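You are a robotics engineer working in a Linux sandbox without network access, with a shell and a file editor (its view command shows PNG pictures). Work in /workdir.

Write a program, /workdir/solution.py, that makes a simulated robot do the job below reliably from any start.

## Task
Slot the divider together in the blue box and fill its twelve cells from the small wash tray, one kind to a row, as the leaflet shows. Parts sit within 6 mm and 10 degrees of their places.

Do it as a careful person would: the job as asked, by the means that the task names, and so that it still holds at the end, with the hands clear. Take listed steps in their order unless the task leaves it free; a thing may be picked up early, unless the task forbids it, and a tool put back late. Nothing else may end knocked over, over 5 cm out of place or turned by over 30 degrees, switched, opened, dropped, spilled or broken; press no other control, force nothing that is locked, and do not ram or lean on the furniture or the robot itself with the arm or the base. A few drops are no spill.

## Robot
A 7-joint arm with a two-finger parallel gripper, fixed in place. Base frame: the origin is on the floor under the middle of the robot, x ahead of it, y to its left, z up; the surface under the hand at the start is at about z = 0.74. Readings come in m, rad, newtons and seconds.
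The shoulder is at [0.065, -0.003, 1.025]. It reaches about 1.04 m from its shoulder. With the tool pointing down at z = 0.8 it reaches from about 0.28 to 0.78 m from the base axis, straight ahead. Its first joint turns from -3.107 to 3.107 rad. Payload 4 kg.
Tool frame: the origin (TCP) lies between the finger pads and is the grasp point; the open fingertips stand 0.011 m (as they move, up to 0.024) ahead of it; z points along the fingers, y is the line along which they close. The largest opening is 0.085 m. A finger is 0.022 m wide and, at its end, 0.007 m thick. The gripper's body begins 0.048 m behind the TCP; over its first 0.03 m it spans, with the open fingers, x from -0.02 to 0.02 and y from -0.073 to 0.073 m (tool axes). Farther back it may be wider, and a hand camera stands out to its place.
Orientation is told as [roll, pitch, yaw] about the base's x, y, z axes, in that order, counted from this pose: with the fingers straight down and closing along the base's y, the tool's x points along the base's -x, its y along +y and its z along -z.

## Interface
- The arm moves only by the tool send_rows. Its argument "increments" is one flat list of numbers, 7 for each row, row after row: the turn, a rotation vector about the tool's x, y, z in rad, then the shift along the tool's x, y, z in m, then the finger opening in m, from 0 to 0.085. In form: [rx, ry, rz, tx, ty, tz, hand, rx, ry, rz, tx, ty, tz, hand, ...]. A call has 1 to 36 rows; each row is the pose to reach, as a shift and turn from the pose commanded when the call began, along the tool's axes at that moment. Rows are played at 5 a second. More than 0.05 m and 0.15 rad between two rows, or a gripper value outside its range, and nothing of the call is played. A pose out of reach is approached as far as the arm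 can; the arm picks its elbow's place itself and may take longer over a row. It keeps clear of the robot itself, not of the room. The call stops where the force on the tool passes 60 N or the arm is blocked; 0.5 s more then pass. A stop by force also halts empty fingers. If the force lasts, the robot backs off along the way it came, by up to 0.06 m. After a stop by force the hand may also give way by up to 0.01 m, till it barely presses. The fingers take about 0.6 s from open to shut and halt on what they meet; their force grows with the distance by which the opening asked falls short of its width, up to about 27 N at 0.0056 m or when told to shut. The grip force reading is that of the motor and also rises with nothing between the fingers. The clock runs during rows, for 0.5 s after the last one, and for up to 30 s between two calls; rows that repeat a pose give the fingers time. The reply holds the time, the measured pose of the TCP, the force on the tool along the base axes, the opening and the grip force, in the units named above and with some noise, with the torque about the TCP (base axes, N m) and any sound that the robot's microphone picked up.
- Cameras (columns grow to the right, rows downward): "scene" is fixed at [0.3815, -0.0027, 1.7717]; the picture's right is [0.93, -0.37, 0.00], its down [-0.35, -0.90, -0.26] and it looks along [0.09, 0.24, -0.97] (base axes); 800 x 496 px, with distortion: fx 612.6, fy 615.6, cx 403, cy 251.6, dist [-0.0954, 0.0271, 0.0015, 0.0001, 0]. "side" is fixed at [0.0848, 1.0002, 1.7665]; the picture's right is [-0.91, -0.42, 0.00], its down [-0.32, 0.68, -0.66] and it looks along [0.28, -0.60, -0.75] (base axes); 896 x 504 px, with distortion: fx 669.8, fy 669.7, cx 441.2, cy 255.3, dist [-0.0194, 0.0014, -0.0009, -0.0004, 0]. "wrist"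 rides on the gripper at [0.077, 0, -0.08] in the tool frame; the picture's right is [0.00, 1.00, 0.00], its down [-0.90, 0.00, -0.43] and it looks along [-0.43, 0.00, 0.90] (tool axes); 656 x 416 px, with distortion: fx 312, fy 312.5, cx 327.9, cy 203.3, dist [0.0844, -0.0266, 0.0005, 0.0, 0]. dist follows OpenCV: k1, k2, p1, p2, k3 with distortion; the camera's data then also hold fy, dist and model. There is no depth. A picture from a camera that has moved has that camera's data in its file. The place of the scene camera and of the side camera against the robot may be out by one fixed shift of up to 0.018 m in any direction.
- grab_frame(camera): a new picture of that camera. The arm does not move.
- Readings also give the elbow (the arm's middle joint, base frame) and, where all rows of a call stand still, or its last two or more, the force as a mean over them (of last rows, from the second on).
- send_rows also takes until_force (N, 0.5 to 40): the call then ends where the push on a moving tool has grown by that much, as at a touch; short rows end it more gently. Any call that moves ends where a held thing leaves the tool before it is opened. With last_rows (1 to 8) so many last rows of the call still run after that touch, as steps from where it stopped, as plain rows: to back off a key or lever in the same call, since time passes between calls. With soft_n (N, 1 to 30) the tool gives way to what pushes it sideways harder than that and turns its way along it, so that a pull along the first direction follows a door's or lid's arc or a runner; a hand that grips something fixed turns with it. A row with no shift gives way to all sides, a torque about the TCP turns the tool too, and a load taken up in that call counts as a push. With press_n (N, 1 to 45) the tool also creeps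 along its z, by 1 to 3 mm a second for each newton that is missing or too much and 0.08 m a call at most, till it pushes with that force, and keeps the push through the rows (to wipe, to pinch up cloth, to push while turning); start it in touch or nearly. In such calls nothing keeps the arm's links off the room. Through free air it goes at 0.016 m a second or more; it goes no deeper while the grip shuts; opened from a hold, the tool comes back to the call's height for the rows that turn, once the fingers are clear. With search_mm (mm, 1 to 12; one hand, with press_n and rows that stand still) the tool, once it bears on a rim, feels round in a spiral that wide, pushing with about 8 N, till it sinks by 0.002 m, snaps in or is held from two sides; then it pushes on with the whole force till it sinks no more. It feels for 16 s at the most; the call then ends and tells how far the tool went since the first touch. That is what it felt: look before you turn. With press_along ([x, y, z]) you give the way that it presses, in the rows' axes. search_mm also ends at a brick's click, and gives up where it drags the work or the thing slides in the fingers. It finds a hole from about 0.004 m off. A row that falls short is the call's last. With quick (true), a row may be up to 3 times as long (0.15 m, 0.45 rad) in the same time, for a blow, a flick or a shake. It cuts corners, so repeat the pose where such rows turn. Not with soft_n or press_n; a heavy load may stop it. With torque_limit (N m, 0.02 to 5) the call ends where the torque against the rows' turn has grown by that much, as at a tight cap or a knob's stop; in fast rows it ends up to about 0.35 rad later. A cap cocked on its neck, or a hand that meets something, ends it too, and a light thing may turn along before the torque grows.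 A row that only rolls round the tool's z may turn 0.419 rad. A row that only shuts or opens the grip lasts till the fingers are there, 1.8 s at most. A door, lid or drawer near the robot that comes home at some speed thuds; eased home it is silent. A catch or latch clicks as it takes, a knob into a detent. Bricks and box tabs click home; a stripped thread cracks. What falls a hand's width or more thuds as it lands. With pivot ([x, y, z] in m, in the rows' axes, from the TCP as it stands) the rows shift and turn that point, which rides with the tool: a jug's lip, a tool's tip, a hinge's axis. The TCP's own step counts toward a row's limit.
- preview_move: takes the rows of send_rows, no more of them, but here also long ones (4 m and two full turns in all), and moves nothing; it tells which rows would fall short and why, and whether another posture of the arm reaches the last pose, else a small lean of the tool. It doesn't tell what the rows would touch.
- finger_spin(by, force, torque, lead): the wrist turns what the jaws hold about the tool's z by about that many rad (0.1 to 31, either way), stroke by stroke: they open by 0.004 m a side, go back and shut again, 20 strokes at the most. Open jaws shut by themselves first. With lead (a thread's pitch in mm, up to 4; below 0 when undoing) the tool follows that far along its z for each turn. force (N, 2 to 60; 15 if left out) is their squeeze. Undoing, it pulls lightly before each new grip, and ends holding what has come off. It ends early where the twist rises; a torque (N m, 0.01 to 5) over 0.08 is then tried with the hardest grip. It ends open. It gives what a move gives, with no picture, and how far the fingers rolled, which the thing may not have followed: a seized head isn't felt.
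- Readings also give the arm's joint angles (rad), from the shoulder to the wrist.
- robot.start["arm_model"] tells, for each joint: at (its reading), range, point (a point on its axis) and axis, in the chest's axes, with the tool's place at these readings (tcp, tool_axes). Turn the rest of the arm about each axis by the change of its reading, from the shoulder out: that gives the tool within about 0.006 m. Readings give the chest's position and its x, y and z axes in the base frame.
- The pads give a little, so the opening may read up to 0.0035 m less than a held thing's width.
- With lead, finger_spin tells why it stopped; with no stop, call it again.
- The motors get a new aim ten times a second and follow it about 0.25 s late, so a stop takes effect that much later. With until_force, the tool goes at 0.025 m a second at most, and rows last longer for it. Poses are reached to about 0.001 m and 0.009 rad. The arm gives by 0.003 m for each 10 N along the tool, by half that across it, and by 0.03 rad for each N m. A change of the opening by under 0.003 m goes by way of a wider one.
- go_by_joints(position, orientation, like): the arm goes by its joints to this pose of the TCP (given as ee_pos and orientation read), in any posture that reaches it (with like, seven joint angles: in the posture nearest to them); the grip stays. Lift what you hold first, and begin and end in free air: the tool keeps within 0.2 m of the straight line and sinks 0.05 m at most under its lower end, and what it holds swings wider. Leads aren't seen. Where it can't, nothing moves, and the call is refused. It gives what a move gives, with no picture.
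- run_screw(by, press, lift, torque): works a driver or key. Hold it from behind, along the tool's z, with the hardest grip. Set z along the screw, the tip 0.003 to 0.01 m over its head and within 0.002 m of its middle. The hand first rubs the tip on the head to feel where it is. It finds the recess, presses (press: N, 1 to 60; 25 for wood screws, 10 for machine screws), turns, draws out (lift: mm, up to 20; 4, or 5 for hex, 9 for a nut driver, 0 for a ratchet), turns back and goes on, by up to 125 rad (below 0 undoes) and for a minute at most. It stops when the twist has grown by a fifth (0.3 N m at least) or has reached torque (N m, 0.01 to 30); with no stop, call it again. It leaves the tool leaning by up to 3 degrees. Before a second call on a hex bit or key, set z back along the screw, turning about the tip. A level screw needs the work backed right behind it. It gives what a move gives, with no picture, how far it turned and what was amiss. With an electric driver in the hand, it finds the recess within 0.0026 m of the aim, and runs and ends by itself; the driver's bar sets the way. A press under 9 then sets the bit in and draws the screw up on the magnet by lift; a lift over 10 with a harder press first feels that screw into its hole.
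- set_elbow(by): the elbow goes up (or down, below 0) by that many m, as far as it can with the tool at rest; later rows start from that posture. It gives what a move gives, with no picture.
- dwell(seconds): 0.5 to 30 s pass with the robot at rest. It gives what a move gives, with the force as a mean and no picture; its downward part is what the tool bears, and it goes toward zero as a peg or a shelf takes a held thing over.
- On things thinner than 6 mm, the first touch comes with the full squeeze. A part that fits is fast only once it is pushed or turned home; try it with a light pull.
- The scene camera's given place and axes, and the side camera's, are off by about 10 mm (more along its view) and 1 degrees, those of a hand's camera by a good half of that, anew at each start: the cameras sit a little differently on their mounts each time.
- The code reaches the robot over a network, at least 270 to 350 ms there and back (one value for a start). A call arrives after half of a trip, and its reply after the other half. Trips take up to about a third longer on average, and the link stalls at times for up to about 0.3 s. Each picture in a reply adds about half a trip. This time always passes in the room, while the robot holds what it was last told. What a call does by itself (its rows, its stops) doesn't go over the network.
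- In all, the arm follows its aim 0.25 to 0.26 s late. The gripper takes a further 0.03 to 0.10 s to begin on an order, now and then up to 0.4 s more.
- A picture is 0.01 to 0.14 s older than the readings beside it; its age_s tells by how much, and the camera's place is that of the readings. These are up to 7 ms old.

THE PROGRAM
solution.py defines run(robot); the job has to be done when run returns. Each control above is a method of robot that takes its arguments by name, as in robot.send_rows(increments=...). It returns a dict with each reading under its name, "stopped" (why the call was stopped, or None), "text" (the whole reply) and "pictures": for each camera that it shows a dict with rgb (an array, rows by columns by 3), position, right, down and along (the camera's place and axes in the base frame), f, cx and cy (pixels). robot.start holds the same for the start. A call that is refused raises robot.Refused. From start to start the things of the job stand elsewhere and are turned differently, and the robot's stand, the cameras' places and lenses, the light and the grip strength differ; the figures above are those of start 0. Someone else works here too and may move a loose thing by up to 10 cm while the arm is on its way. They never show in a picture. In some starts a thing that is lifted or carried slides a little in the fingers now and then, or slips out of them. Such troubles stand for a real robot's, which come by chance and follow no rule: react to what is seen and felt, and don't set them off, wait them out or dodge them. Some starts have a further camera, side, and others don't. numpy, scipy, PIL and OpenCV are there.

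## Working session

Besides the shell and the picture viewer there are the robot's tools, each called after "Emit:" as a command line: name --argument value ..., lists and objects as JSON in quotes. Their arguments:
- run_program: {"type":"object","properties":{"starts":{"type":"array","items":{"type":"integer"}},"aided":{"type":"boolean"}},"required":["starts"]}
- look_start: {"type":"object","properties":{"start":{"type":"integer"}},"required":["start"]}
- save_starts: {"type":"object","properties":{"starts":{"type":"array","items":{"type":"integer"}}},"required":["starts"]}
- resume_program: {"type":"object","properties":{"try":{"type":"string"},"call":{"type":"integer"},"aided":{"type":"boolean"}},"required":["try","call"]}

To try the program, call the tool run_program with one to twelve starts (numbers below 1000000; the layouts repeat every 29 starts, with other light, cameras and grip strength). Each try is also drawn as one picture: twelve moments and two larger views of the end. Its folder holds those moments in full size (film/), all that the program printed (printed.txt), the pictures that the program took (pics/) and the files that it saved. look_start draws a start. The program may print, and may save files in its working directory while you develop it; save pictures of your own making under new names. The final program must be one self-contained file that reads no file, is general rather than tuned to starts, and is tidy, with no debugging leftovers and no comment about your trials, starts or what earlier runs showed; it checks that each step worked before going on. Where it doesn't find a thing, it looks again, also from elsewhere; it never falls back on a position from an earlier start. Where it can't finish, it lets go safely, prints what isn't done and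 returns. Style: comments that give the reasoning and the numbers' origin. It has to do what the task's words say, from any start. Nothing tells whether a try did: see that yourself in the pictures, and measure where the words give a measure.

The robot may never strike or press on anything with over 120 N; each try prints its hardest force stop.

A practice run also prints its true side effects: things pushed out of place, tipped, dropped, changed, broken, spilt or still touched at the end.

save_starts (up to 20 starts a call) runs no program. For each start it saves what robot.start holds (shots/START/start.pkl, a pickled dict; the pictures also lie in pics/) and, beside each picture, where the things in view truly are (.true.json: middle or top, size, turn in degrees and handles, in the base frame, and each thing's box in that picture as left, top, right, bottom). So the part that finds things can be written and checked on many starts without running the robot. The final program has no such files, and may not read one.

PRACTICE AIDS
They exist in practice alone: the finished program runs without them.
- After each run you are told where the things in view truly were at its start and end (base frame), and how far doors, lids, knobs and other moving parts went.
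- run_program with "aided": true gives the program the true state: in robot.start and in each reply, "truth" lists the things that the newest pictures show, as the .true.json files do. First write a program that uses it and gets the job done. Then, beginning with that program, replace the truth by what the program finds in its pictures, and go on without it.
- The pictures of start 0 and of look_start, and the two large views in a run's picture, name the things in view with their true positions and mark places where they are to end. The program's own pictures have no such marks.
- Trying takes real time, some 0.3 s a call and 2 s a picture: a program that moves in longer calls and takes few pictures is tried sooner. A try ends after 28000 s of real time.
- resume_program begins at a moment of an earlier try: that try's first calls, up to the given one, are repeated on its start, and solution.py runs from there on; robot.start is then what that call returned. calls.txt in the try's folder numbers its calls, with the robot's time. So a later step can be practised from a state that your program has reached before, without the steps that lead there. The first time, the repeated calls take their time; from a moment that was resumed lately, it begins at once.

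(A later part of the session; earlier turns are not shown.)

View /workdir/v/scene0.png

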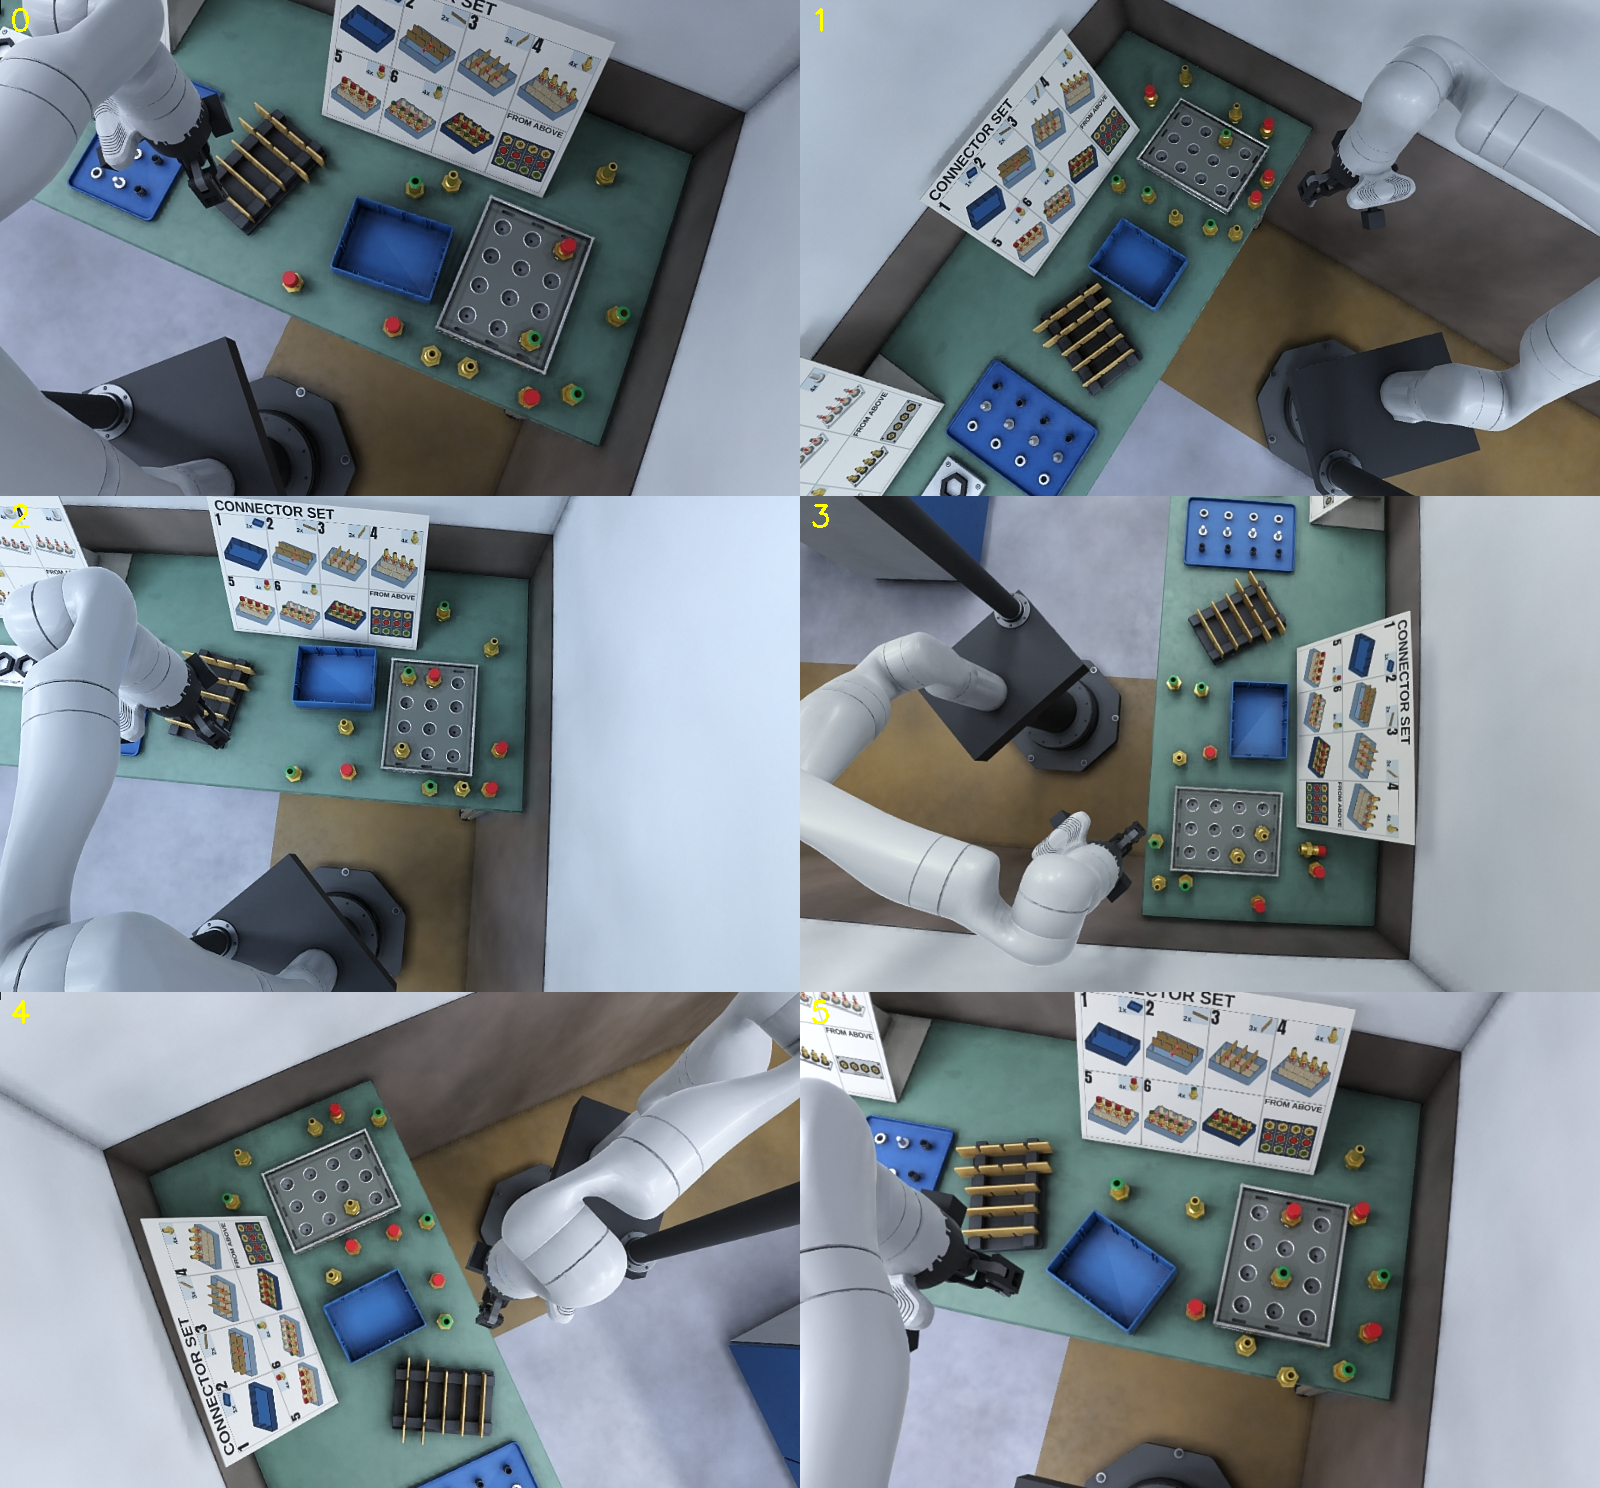

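View /workdir/v/scene1.png

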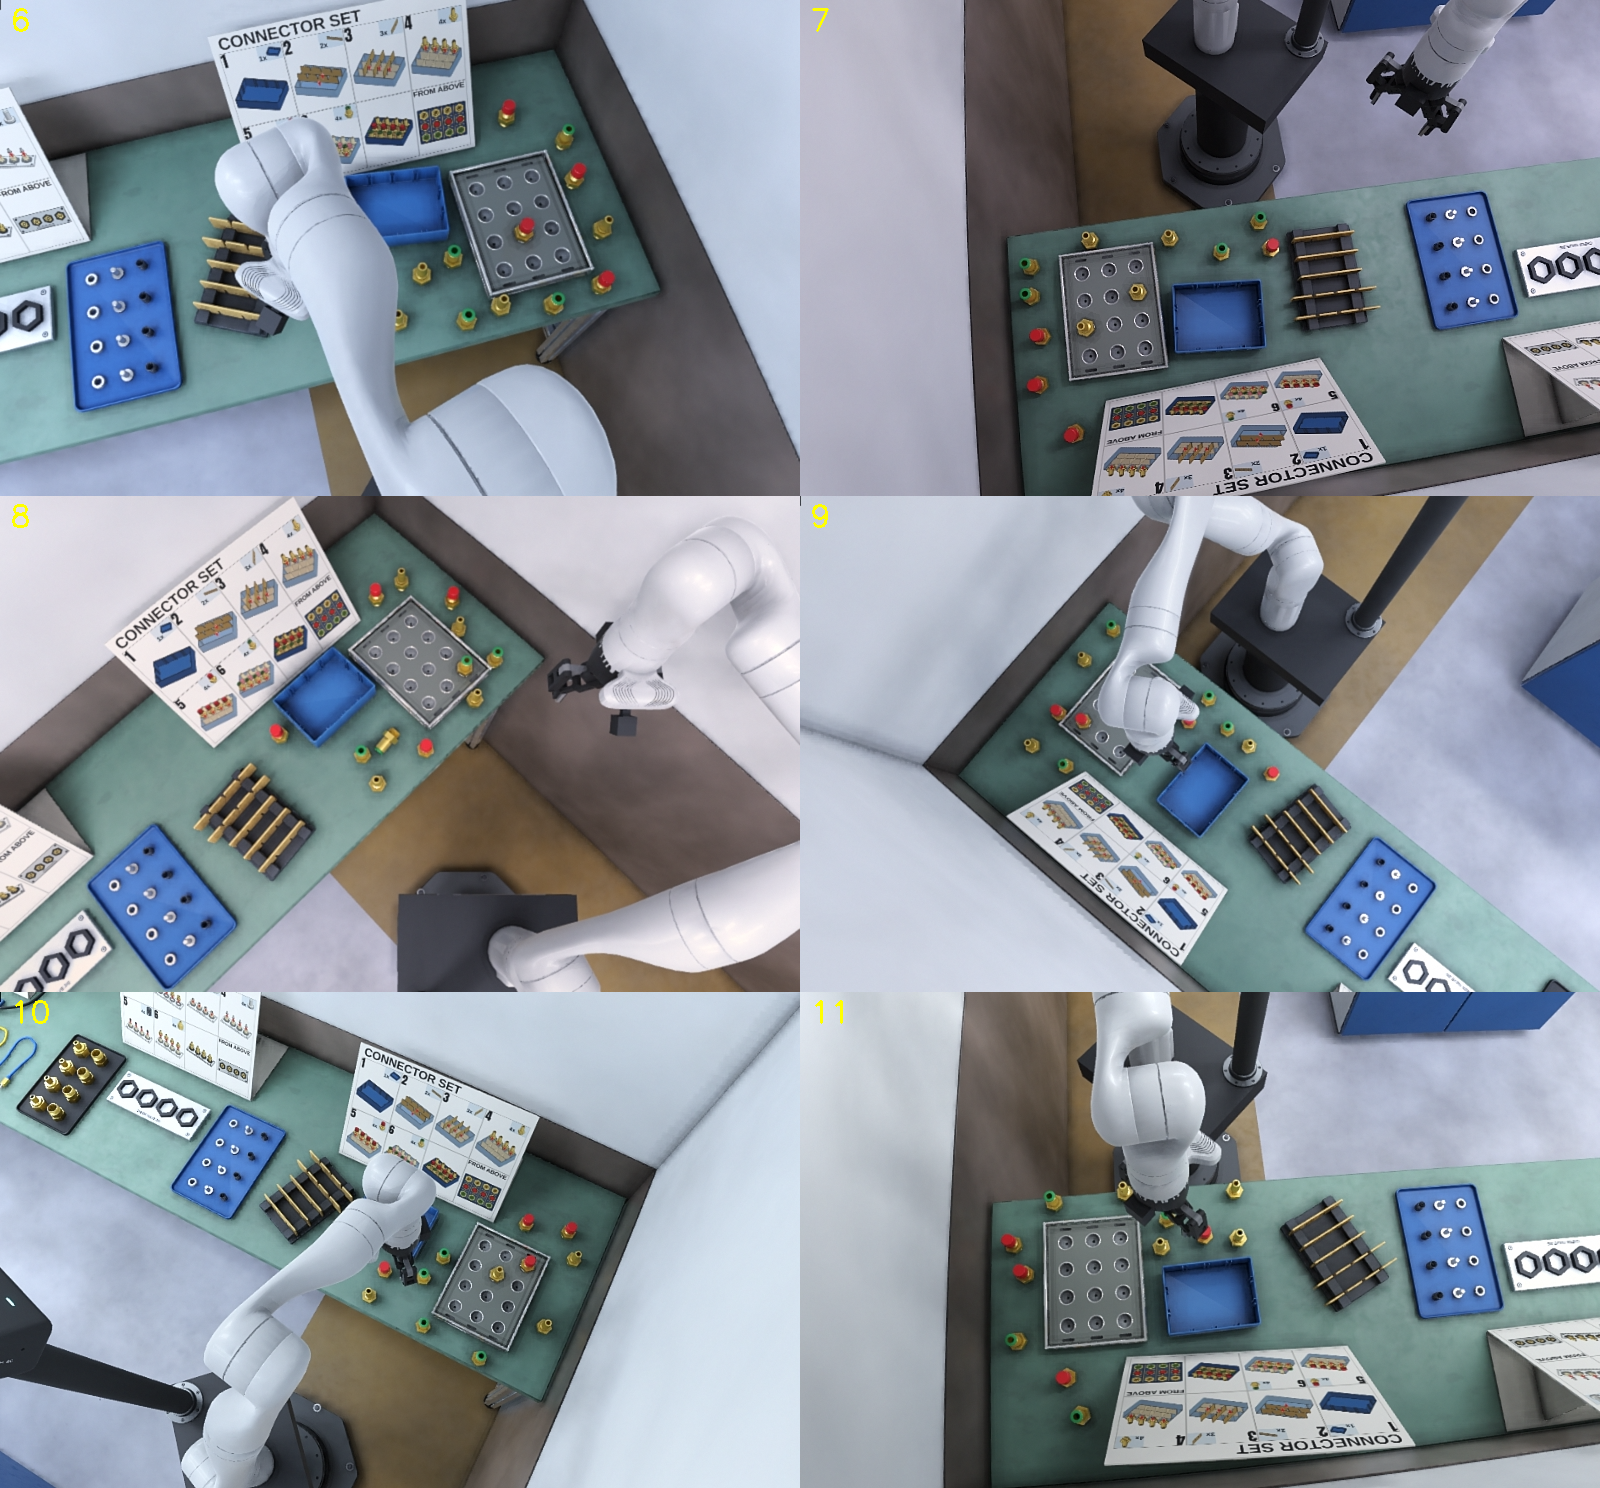

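View /workdir/v/scene2.png

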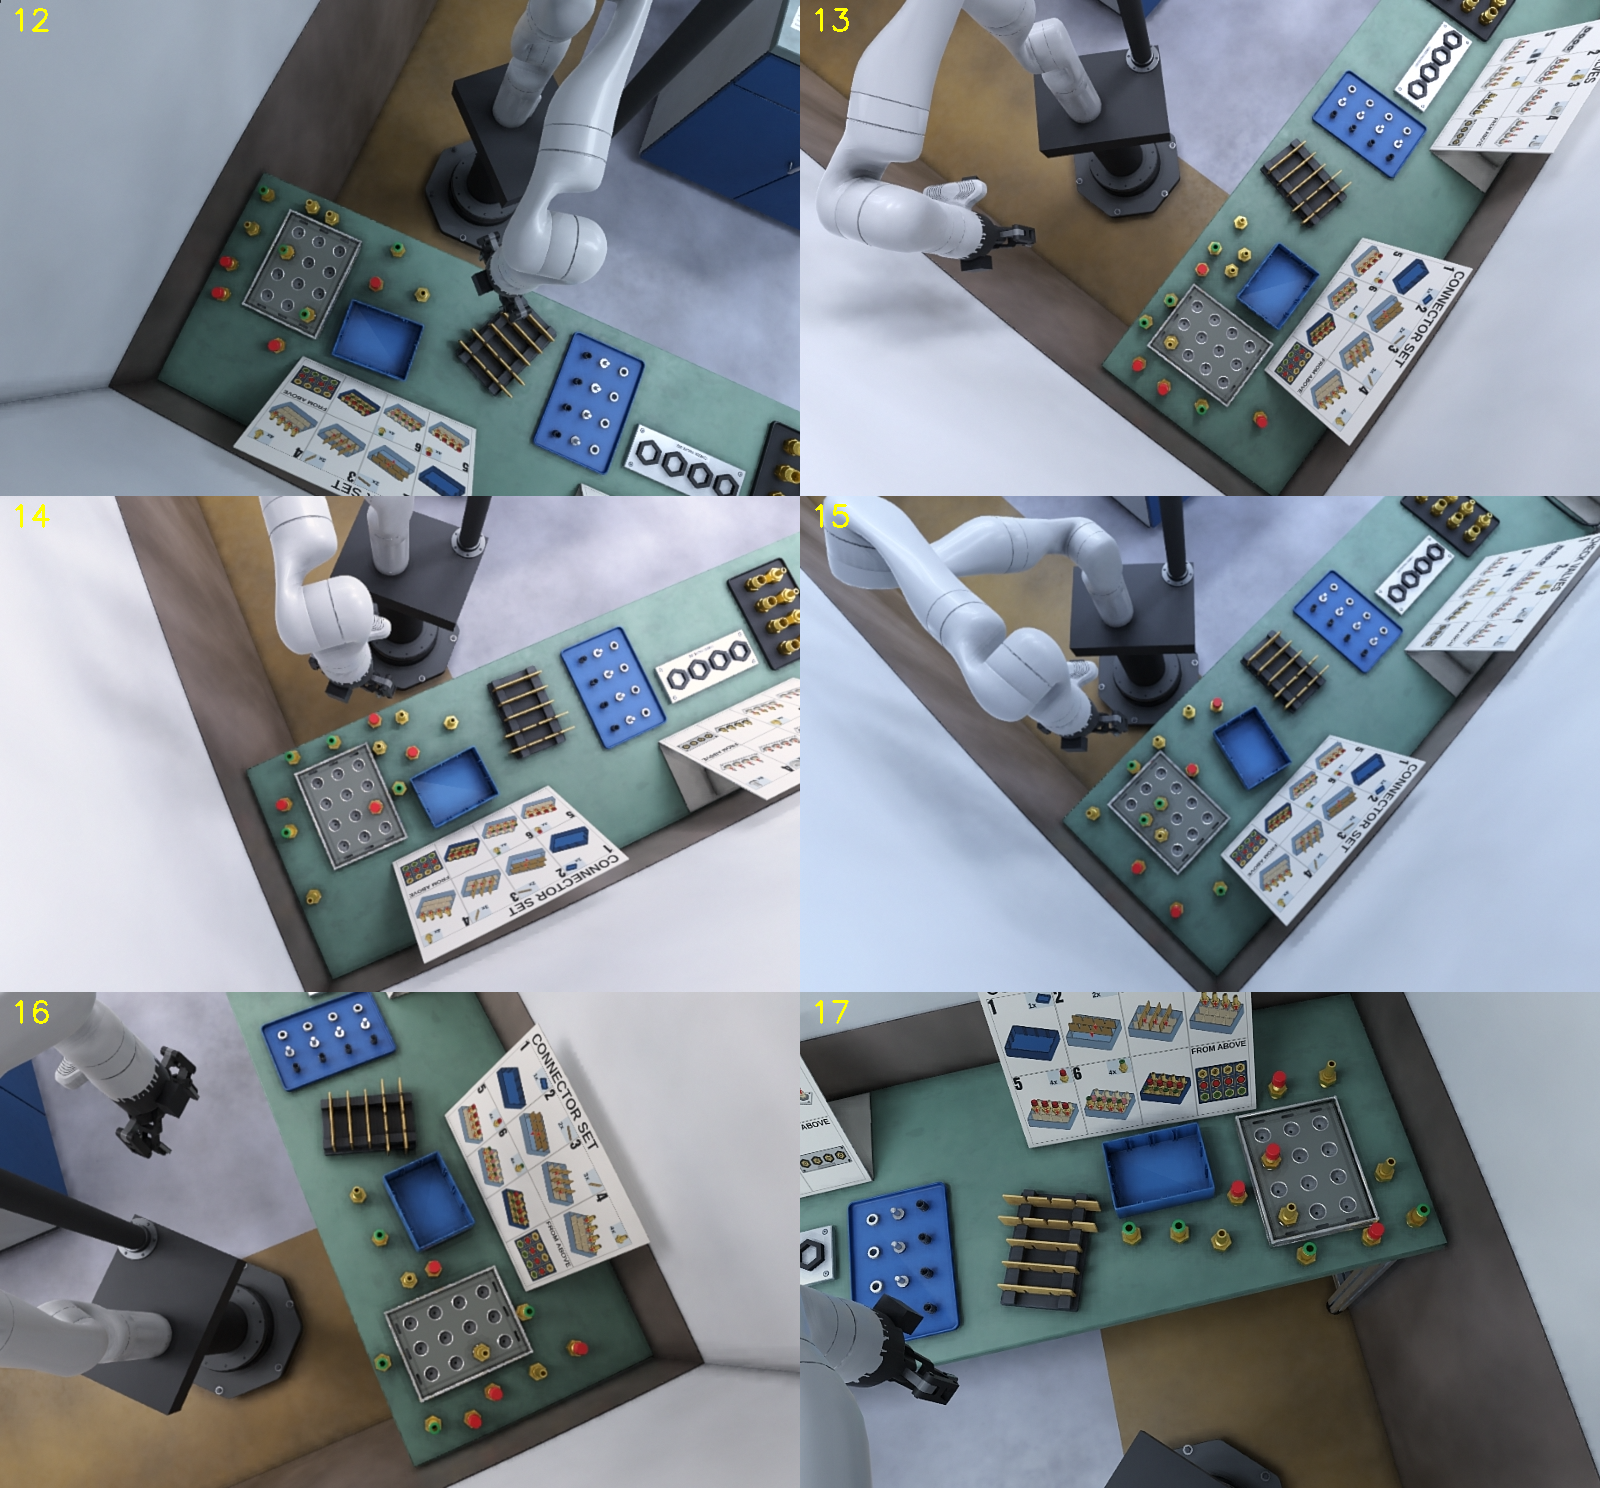

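View /workdir/v/scene3.png

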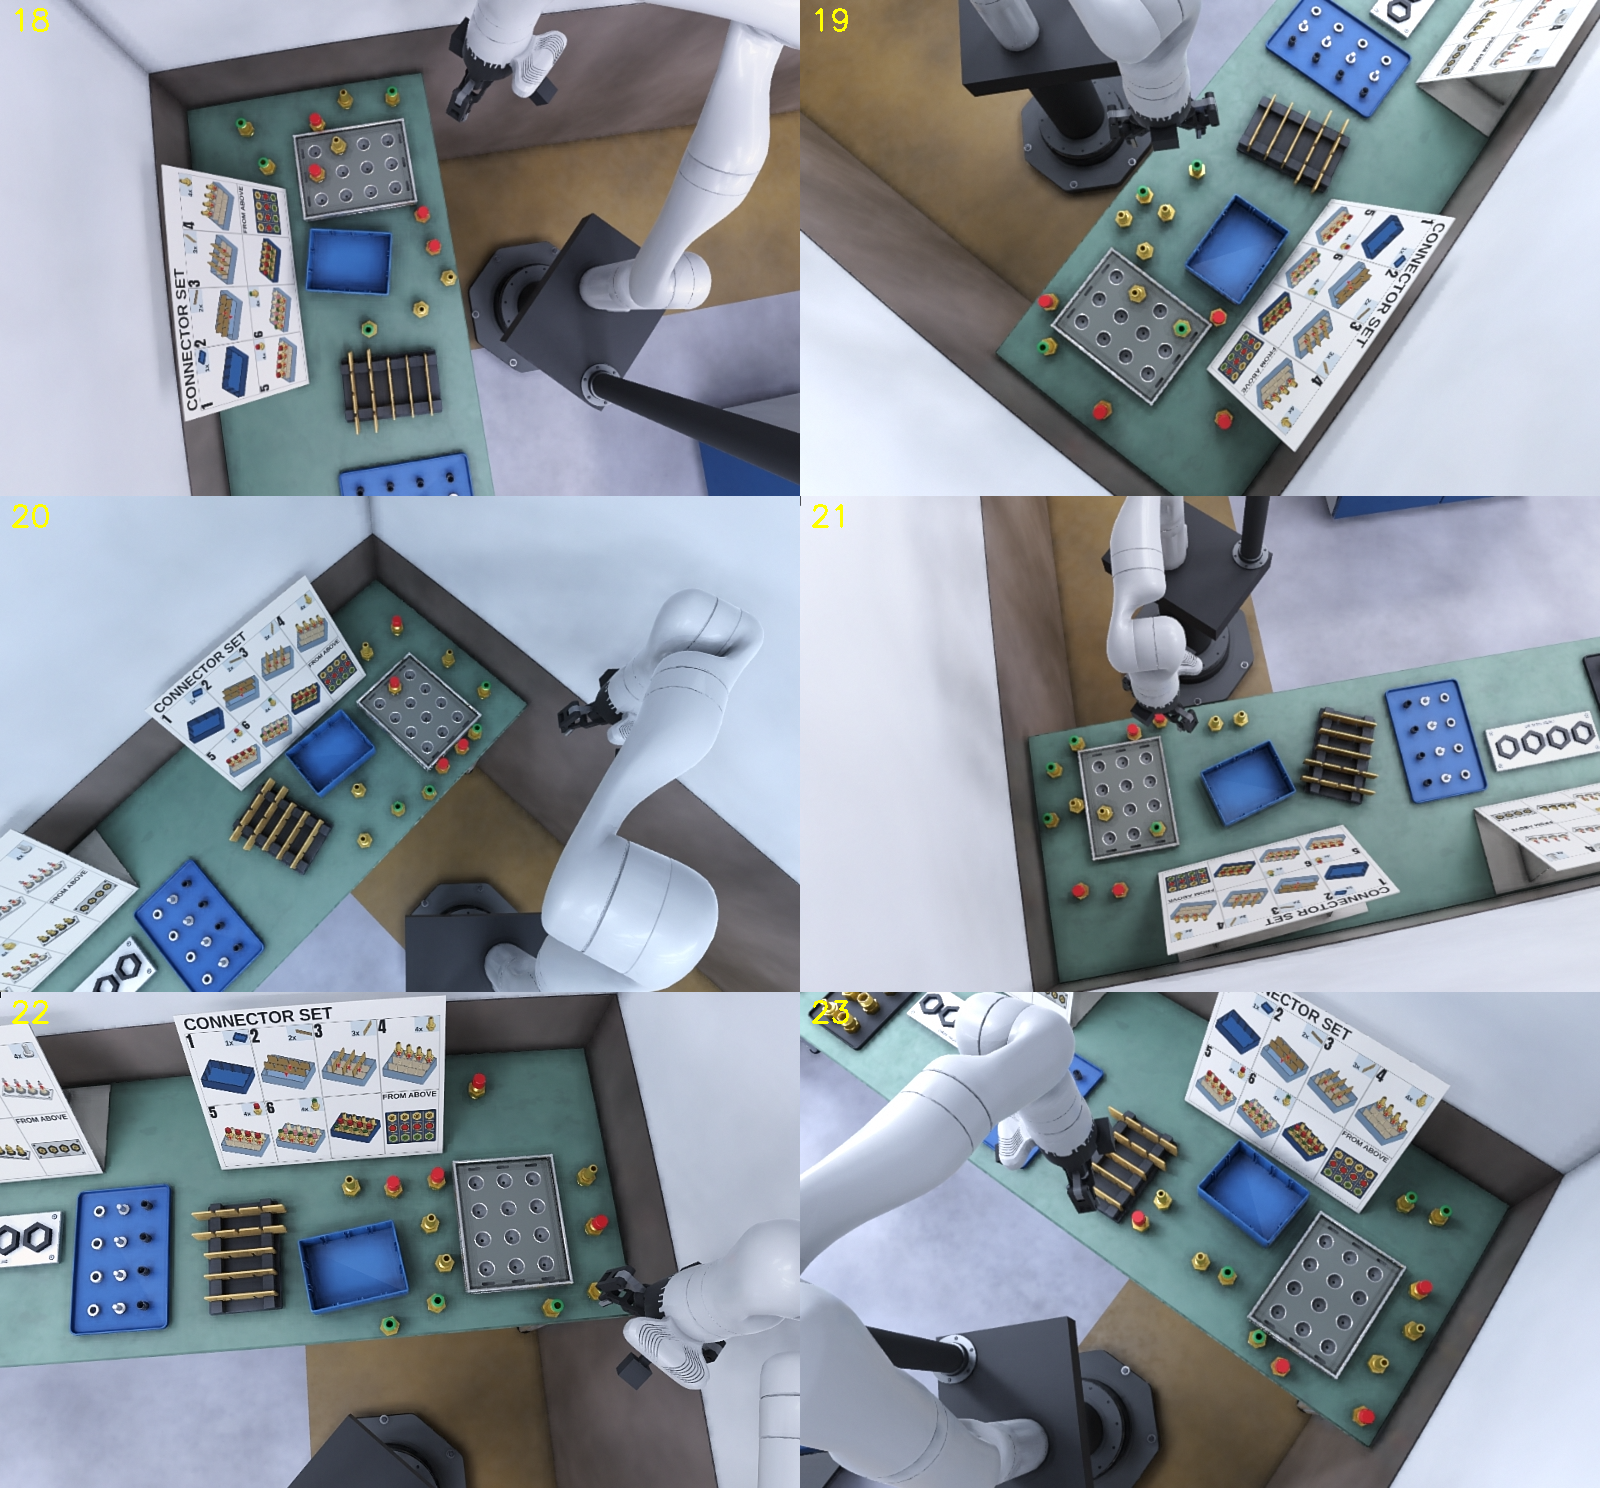

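View /workdir/v/scene4.png

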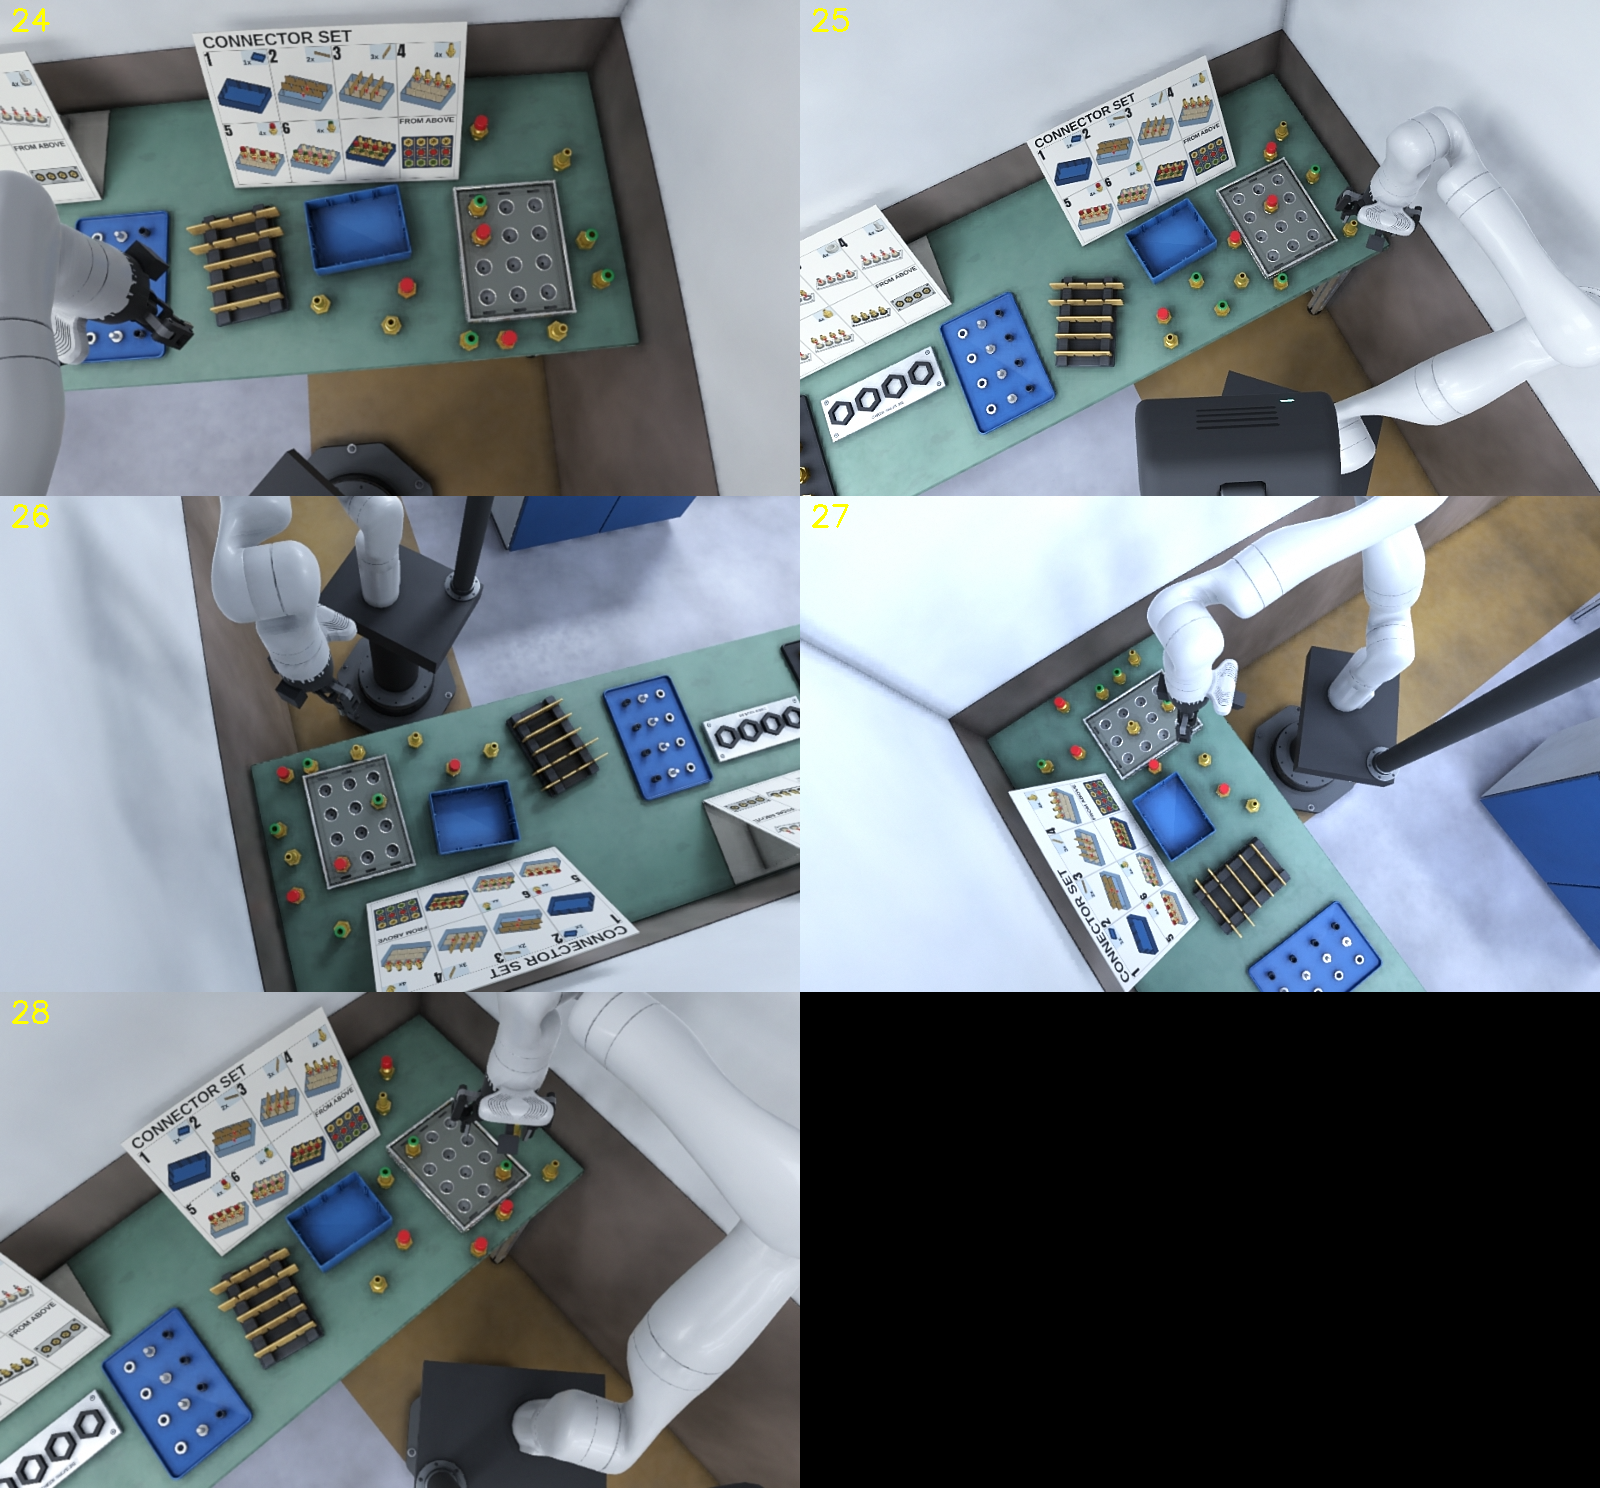

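```bash
cd /workdir; cat > lib0.py <<'E'
import numpy as np, pickle, cv2
from scipy.spatial.transform import Rotation as Rot
R0=np.diag([-1.,1,-1])
def Rz(a): return Rot.from_rotvec([0,0,a]).as_matrix()
def pose_of(r): return np.array(r['ee_pos'],float), Rot.from_euler('xyz',r['orientation']).as_matrix()@R0
class A:
    def __init__(s,robot):
        s.r=robot; s.last=robot.start; s.p,s.R=pose_of(robot.start); s.g=min(0.085,robot.start['gripper_width']); s.log=[]
    def move(s,p,R=None,g=None,step=0.04,turn=0.13,hold=1,**kw):
        p=np.array(p,float); R=s.R if R is None else R; g=s.g if g is None else g
        while True:
            d=s.R.T@(p-s.p); rv=Rot.from_matrix(s.R.T@R).as_rotvec()
            n=max(1,int(np.ceil(max(np.linalg.norm(d)/step,np.linalg.norm(rv)/turn))))
            m=min(n,36-hold)
            rows=[[*(rv*k/n),*(d*k/n),g] for k in range(1,m+1)]
            rows+= [rows[-1]]*hold
            s.last=s.r.send_rows(increments=[float(x) for r in rows for x in r],**kw)
            s.p=s.p+s.R@d*m/n; s.R=s.R@Rot.from_rotvec(rv*m/n).as_matrix(); s.g=g
            if s.last['stopped']:
                print('STOP',s.last['text']); s.p,s.R=pose_of(s.last); return s.last
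            if m==n: break
        pm,Rm=pose_of(s.last)
        print('move t',s.last['time_s'],'err mm',np.round((pm-s.p)*1e3,1),'mrad',np.round(Rot.from_matrix(Rm@s.R.T).as_rotvec()*1e3,1),list(s.last['pictures']),s.last['joint angles'])
        return s.last
    def pic(s,cam='wrist',tag=''):
        r=s.r.grab_frame(camera=cam); r['tag']=tag; s.log.append(r); return r
    def save(s): pickle.dump(s.log,open('log.pkl','wb'))
def look(target,yaw,dist,pitch=0):
    R=Rz(yaw)@Rot.from_rotvec([0,-pitch,0]).as_matrix()@R0
    al=R@np.array([-.43,0,.903]); c=np.array(target)-al*dist
    return c-R@np.array([.077,0,-.08]),R
E
cat lib0.py > solution.py; cat >> solution.py <<'E'
def run(robot):
    a=A(robot); d=np.radians
    print(robot.start.get('truth'))
    print([x for x in dir(robot) if not x.startswith('_')])
    box=[.471,.244,.77]
    r=a.move(*look(box,d(50),.25,d(-10))); print(r['text']); print(r.keys())
    r=a.pic(); print(r['text']); print(r.keys()); print({k:v for k,v in r['pictures']['wrist'].items() if k!='rgb'})
    a.move(*look(box,d(50),.19,d(-15))); a.pic()
    a.move(*look(box,d(-40),.19,d(0))); a.pic()
    a.move(*look([.64,.45,.88],d(50),.28,d(20))); a.pic()
    a.move(*look([.72,.36,.85],d(50),.2,d(20))); a.pic()
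    a.move(*look([.312,.467,.78],d(27),.28,d(0))); a.pic()
    a.move(*look([.30,.46,.79],d(27),.19,d(15))); a.pic()
    a.move(*look([.37,.50,.79],d(27),.18,d(15))); a.pic()
    a.move(*look([.312,.467,.78],d(-63),.22,d(0))); a.pic()
    a.move(*look([.46,.08,.78],d(45),.25,d(0))); a.pic()
    a.move(*look([.49,.13,.79],d(45),.2,d(35))); a.pic()
    a.move(*look([.62,-.05,.79],d(45),.25,d(0))); a.pic()
    a.move(*look([.64,-.04,.80],d(45),.2,d(35))); a.pic()
    a.pic('scene'); a.pic('side')
    a.save()
E
```

```text
(no output)
```

Emit:
run_program --starts '[0]' --aided true

```text
start 0: the program ran to its end; ended at 45 s after 28 calls; force stops 0; side effects: none; picture: runs/003_start0/film.png
truly, at the start (base frame, m): blue divider box middle [0.471, 0.244, 0.763], turned -40.0 degrees; long divider strip middle [0.379, 0.502, 0.771], turned -63.0 degrees; long divider strip middle [0.346, 0.484, 0.771], turned -63.0 degrees; short divider strip middle [0.312, 0.467, 0.771], turned -63.0 degrees; short divider strip middle [0.278, 0.45, 0.771], turned -63.0 degrees; short divider strip middle [0.244, 0.432, 0.771], turned -63.0 degrees; brass hose tail middle [0.609, 0.318, 0.77], turned 135.0 degrees; brass hose tail middle [0.465, 0.061, 0.77], turned -98.0 degrees; brass hose tail middle [0.866, 0.233, 0.77], turned 135.0 degrees; brass hose tail middle [0.512, 0.021, 0.77], turned 107.0 degrees; red capped nipple middle [0.583, -0.057, 0.769], turned 97.0 degrees; red capped nipple middle [0.426, 0.126, 0.769], turned -97.0 degrees; red capped nipple middle [0.299, 0.254, 0.769], turned 78.0 degrees; red capped nipple middle [0.736, 0.137, 0.775], turned 146.0 degrees; green collared coupling middle [0.771, 0.005, 0.768], turned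 -80.0 degrees; green collared coupling middle [0.547, 0.332, 0.768], turned 98.0 degrees
truly, at the end (base frame, m): blue divider box middle [0.471, 0.244, 0.763], turned -40.0 degrees; long divider strip middle [0.379, 0.502, 0.771], turned -63.0 degrees; long divider strip middle [0.346, 0.484, 0.771], turned -63.0 degrees; short divider strip middle [0.312, 0.467, 0.771], turned -63.0 degrees; short divider strip middle [0.278, 0.45, 0.771], turned -63.0 degrees; short divider strip middle [0.244, 0.432, 0.771], turned -63.0 degrees; brass hose tail middle [0.609, 0.318, 0.77], turned 135.0 degrees; brass hose tail middle [0.465, 0.061, 0.77], turned -98.0 degrees; brass hose tail middle [0.866, 0.233, 0.77], turned 135.0 degrees; brass hose tail middle [0.512, 0.021, 0.77], turned 107.0 degrees; red capped nipple middle [0.583, -0.057, 0.769], turned 97.0 degrees; red capped nipple middle [0.426, 0.126, 0.769], turned -97.0 degrees; red capped nipple middle [0.299, 0.254, 0.769], turned 78.0 degrees; red capped nipple middle [0.736, 0.137, 0.775], turned 146.0 degrees; green collared coupling middle [0.771, 0.005, 0.768], turned -80.0 degrees; green collared coupling middle [0.547, 0.332, 0.768], turned 98.0 degrees
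 [ 2.4  0.5 -0. ] [] [0.162, 0.744, -0.738, 1.403, 0.496, 1.363, 3.061]
time_s: 2.4
ee_pos: [0.4684, 0.241, 0.9188]
orientation: [0.002, 0.173, 0.873]
ft_force: [-0.2, 0.1, -0.2]
moment: [-0.01, -0.01, -0.04]
gripper_width: 0.0851
finger_force: 0.1
joint angles: [0.162, 0.744, -0.738, 1.403, 0.496, 1.363, 3.061]
elbow: [0.3379, 0.0375, 1.3371]
joints allow a turn about the tool's z of: [6.283, -0.349]
chest position: [0.0001, -0.0001, 1.0246]
chest axes: [[1.0, -0.0001, 0.0], [0.0001, 1.0, 0.0], [0.0, 0.0, 1.0]]
dict_keys(['stopped', 'text', 'time_s', 'ee_pos', 'orientation', 'ft_force', 'moment', 'gripper_width', 'finger_force', 'joint angles', 'elbow', "joints allow a turn about the tool's z of", 'chest position', 'chest axes', 'truth', 'pictures'])
taken
dict_keys(['stopped', 'text', 'taken', 'truth', 'pictures', 'tag'])
{'position': array([0.4284, 0.1937, 1.0117]), 'right': array([-7.644e-01,  6.448e-01,  2.000e-04]), 'down': array([0.6213, 0.7364, 0.268 ]), 'along': array([ 0.1727,  0.2049, -0.9635]), 'f': 312.0, 'cx': 327.9, 'cy': 203.3, 'fy': 312.5, 'dist': array([ 0.0844, -0.0266,  0.0005,  0.    ,  0.    ]), 'model': 'radial', 'age_s': 0.041}
move t 4.3 err mm [-1.1 -0.3 -0.6] mrad [-1.7 -4.9 -3.4] [] [0.236, 0.925, -0.737, 1.292, 0.592, 1.414, 3.0]
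move t 8.5 err mm [ 0.2  0.8 -0.5] mrad [-0.  -0.  -1.9] [] [0.283, 0.641, -0.41, 1.66, 0.309, 0.904, 1.632]
move t 12.6 err mm [ 0.4 -0.3 -0.1] mrad [ 1.5 -1.2 -1.7] [] [0.152, 0.717, -0.883, 1.178, 0.565, 1.126, 3.053]
move t 15.1 err mm [1.  1.5 0.4] mrad [-0.1  0.  -1.7] [] [0.007, 1.183, -1.435, 0.949, 1.206, 1.34, 3.056]
move t 18.9 err mm [-3.4  1.4 -1.3] mrad [-3.6  0.4  1.8] [] [0.497, 0.906, -1.335, 1.445, 0.878, 1.468, 1.791]
move t 21.1 err mm [-3.4 -1.1  0.4] mrad [-3.   1.6 -0.8] [] [0.543, 0.869, -1.203, 1.791, 1.178, 1.168, 1.452]
move t 23.3 err mm [-0.  -1.   3.5] mrad [-2.2  4.3 -1.2] [] [0.524, 0.976, -1.166, 1.545, 1.197, 1.213, 1.684]
move t 27.4 err mm [ 0.5 -0.8  0.9] mrad [ 2.7 -0.9  3.6] [] [0.613, 0.89, -0.993, 1.36, 0.747, 1.281, 0.408]
move t 32.0 err mm [-0.7 -2.3 -2.3] mrad [ 6.4  3.5 -0.4] [] [-0.689, 1.065, -1.719, 1.876, 1.04, 1.545, 2.709]
move t 34.6 err mm [-1.3  0.2 -1.2] mrad [-1.1 -1.3 -2.5] [] [-1.002, 1.349, -1.77, 2.396, 1.674, 1.061, 2.402]
move t 40.9 err mm [-0.7  2.3 -2. ] mrad [ 0.  -0.  -3.4] [] [0.099, 0.656, 0.414, 1.33, 2.876, -1.208, 1.114]
move t 43.4 err mm [-0.2  0.   0.1] mrad [3.  2.8 1.5] [] [-0.494, 0.635, -0.019, 1.766, 2.246, -0.761, 1.939]
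```

```bash
cd /workdir; ls runs/003_start0 runs/003_start0/*/ | head -80; head -c 2500 runs/003_start0/printed.txt | tail -c 1200; cat runs/003_start0/calls.txt | head -8 | cut -c1-200
cat > mont.py <<'E'
import sys,cv2,numpy as np
def mont(ims,out,cols=2,scale=1.0):
    ims=[cv2.imread(i) if isinstance(i,str) else i for i in ims]
    ims=[cv2.resize(i,None,fx=scale,fy=scale,interpolation=cv2.INTER_CUBIC if scale>1 else cv2.INTER_AREA) for i in ims]
    h=max(i.shape[0] for i in ims); w=max(i.shape[1] for i in ims); rows=-(-len(ims)//cols)
    M=np.zeros((rows*h,cols*w,3),np.uint8)
    for k,i in enumerate(ims): M[k//cols*h:k//cols*h+i.shape[0],k%cols*w:k%cols*w+i.shape[1]]=i if i.ndim==3 else i[...,None]
    cv2.imwrite(out,M)
if __name__=='__main__': mont(sys.argv[4:],sys.argv[1],int(sys.argv[2]),float(sys.argv[3]))
E
f=(runs/003_start0/pics/*wrist.png); echo ${f[@]}
```

```text
runs/003_start0:
calls.txt
film
film.png
log.pkl
pics
printed.txt
solution.py

runs/003_start0/film/:
00_0s.png
01_8s.png
02_8s.png
03_15s.png
04_21s.png
05_27s.png
06_27s.png
07_35s.png
08_41s.png
09_44s.png
10_44s.png
11_45s.png

runs/003_start0/pics/:
000_scene.json
000_scene.png
000_side.json
000_side.png
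000_wrist.json
000_wrist.png
002_wrist.json
002_wrist.png
004_wrist.json
004_wrist.png
007_wrist.json
007_wrist.png
009_wrist.json
009_wrist.png
012_wrist.json
012_wrist.png
014_wrist.json
014_wrist.png
017_wrist.json
017_wrist.png
019_wrist.json
019_wrist.png
022_wrist.json
022_wrist.png
024_wrist.json
024_wrist.png
027_wrist.json
027_wrist.png
030_wrist.json
030_wrist.png
032_wrist.json
032_wrist.png
033_scene.json
033_scene.png
034_side.json
034_side.png
foot_top_z': [0.74, 0.8]}, {'name': 'brass hose tail', 'centre': [0.512, 0.021, 0.77], 'size': [0.03, 0.035, 0.06], 'yaw': 107.0, 'tilt': 0, 'foot_top_z': [0.74, 0.8]}, {'name': 'red capped nipple', 'centre': [0.583, -0.057, 0.769], 'size': [0.03, 0.035, 0.058], 'yaw': 97.0, 'tilt': 0, 'foot_top_z': [0.74, 0.798]}, {'name': 'red capped nipple', 'centre': [0.426, 0.126, 0.769], 'size': [0.03, 0.035, 0.058], 'yaw': -97.0, 'tilt': 0, 'foot_top_z': [0.74, 0.798]}, {'name': 'red capped nipple', 'centre': [0.299, 0.254, 0.769], 'size': [0.03, 0.035, 0.058], 'yaw': 78.0, 'tilt': 0, 'foot_top_z': [0.74, 0.798]}, {'name': 'red capped nipple', 'centre': [0.736, 0.137, 0.775], 'size': [0.03, 0.035, 0.058], 'yaw': 146.0, 'tilt': 0, 'foot_top_z': [0.746, 0.804]}, {'name': 'green collared coupling', 'centre': [0.771, 0.005, 0.768], 'size': [0.03, 0.035, 0.056], 'yaw': -80.0, 'tilt': 0, 'foot_top_z': [0.74, 0.796]}, {'name': 'green collared coupling', 'centre': [0.547, 0.332, 0.768], 'size': [0.03, 0.035, 0.056], 'yaw': 98.0, 'tilt': 0, 'foot_top_z': [0.74, 0.796]}]
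['Refused', 'start']
move t 2.4 err mm [ 0.4  0.6 -0. ] mrad [ 2.4  0.5 -0. ] [] [0.162, 0.744, -0.738, 1.403, 0.496, 1.363, 3.061]
1 2.4 s send_rows
2 2.7 s grab_frame
3 4.3 s send_rows
4 4.7 s grab_frame
5 8.5 s send_rows
6 8.8 s grab_frame
7 12.6 s send_rows
8 13.0 s grab_frame
runs/003_start0/pics/000_wrist.png runs/003_start0/pics/002_wrist.png runs/003_start0/pics/004_wrist.png runs/003_start0/pics/007_wrist.png runs/003_start0/pics/009_wrist.png runs/003_start0/pics/012_wrist.png runs/003_start0/pics/014_wrist.png runs/003_start0/pics/017_wrist.png runs/003_start0/pics/019_wrist.png runs/003_start0/pics/022_wrist.png runs/003_start0/pics/024_wrist.png runs/003_start0/pics/027_wrist.png runs/003_start0/pics/030_wrist.png runs/003_start0/pics/032_wrist.png
```

```bash
cd /workdir; f=(runs/003_start0/pics/*wrist.png); python3 mont.py v/a.png 2 1.4 ${f[@]:1:6}; python3 mont.py v/b.png 2 1.4 ${f[@]:7:3} ${f[@]:11:3}
```

```text
(no output)
```

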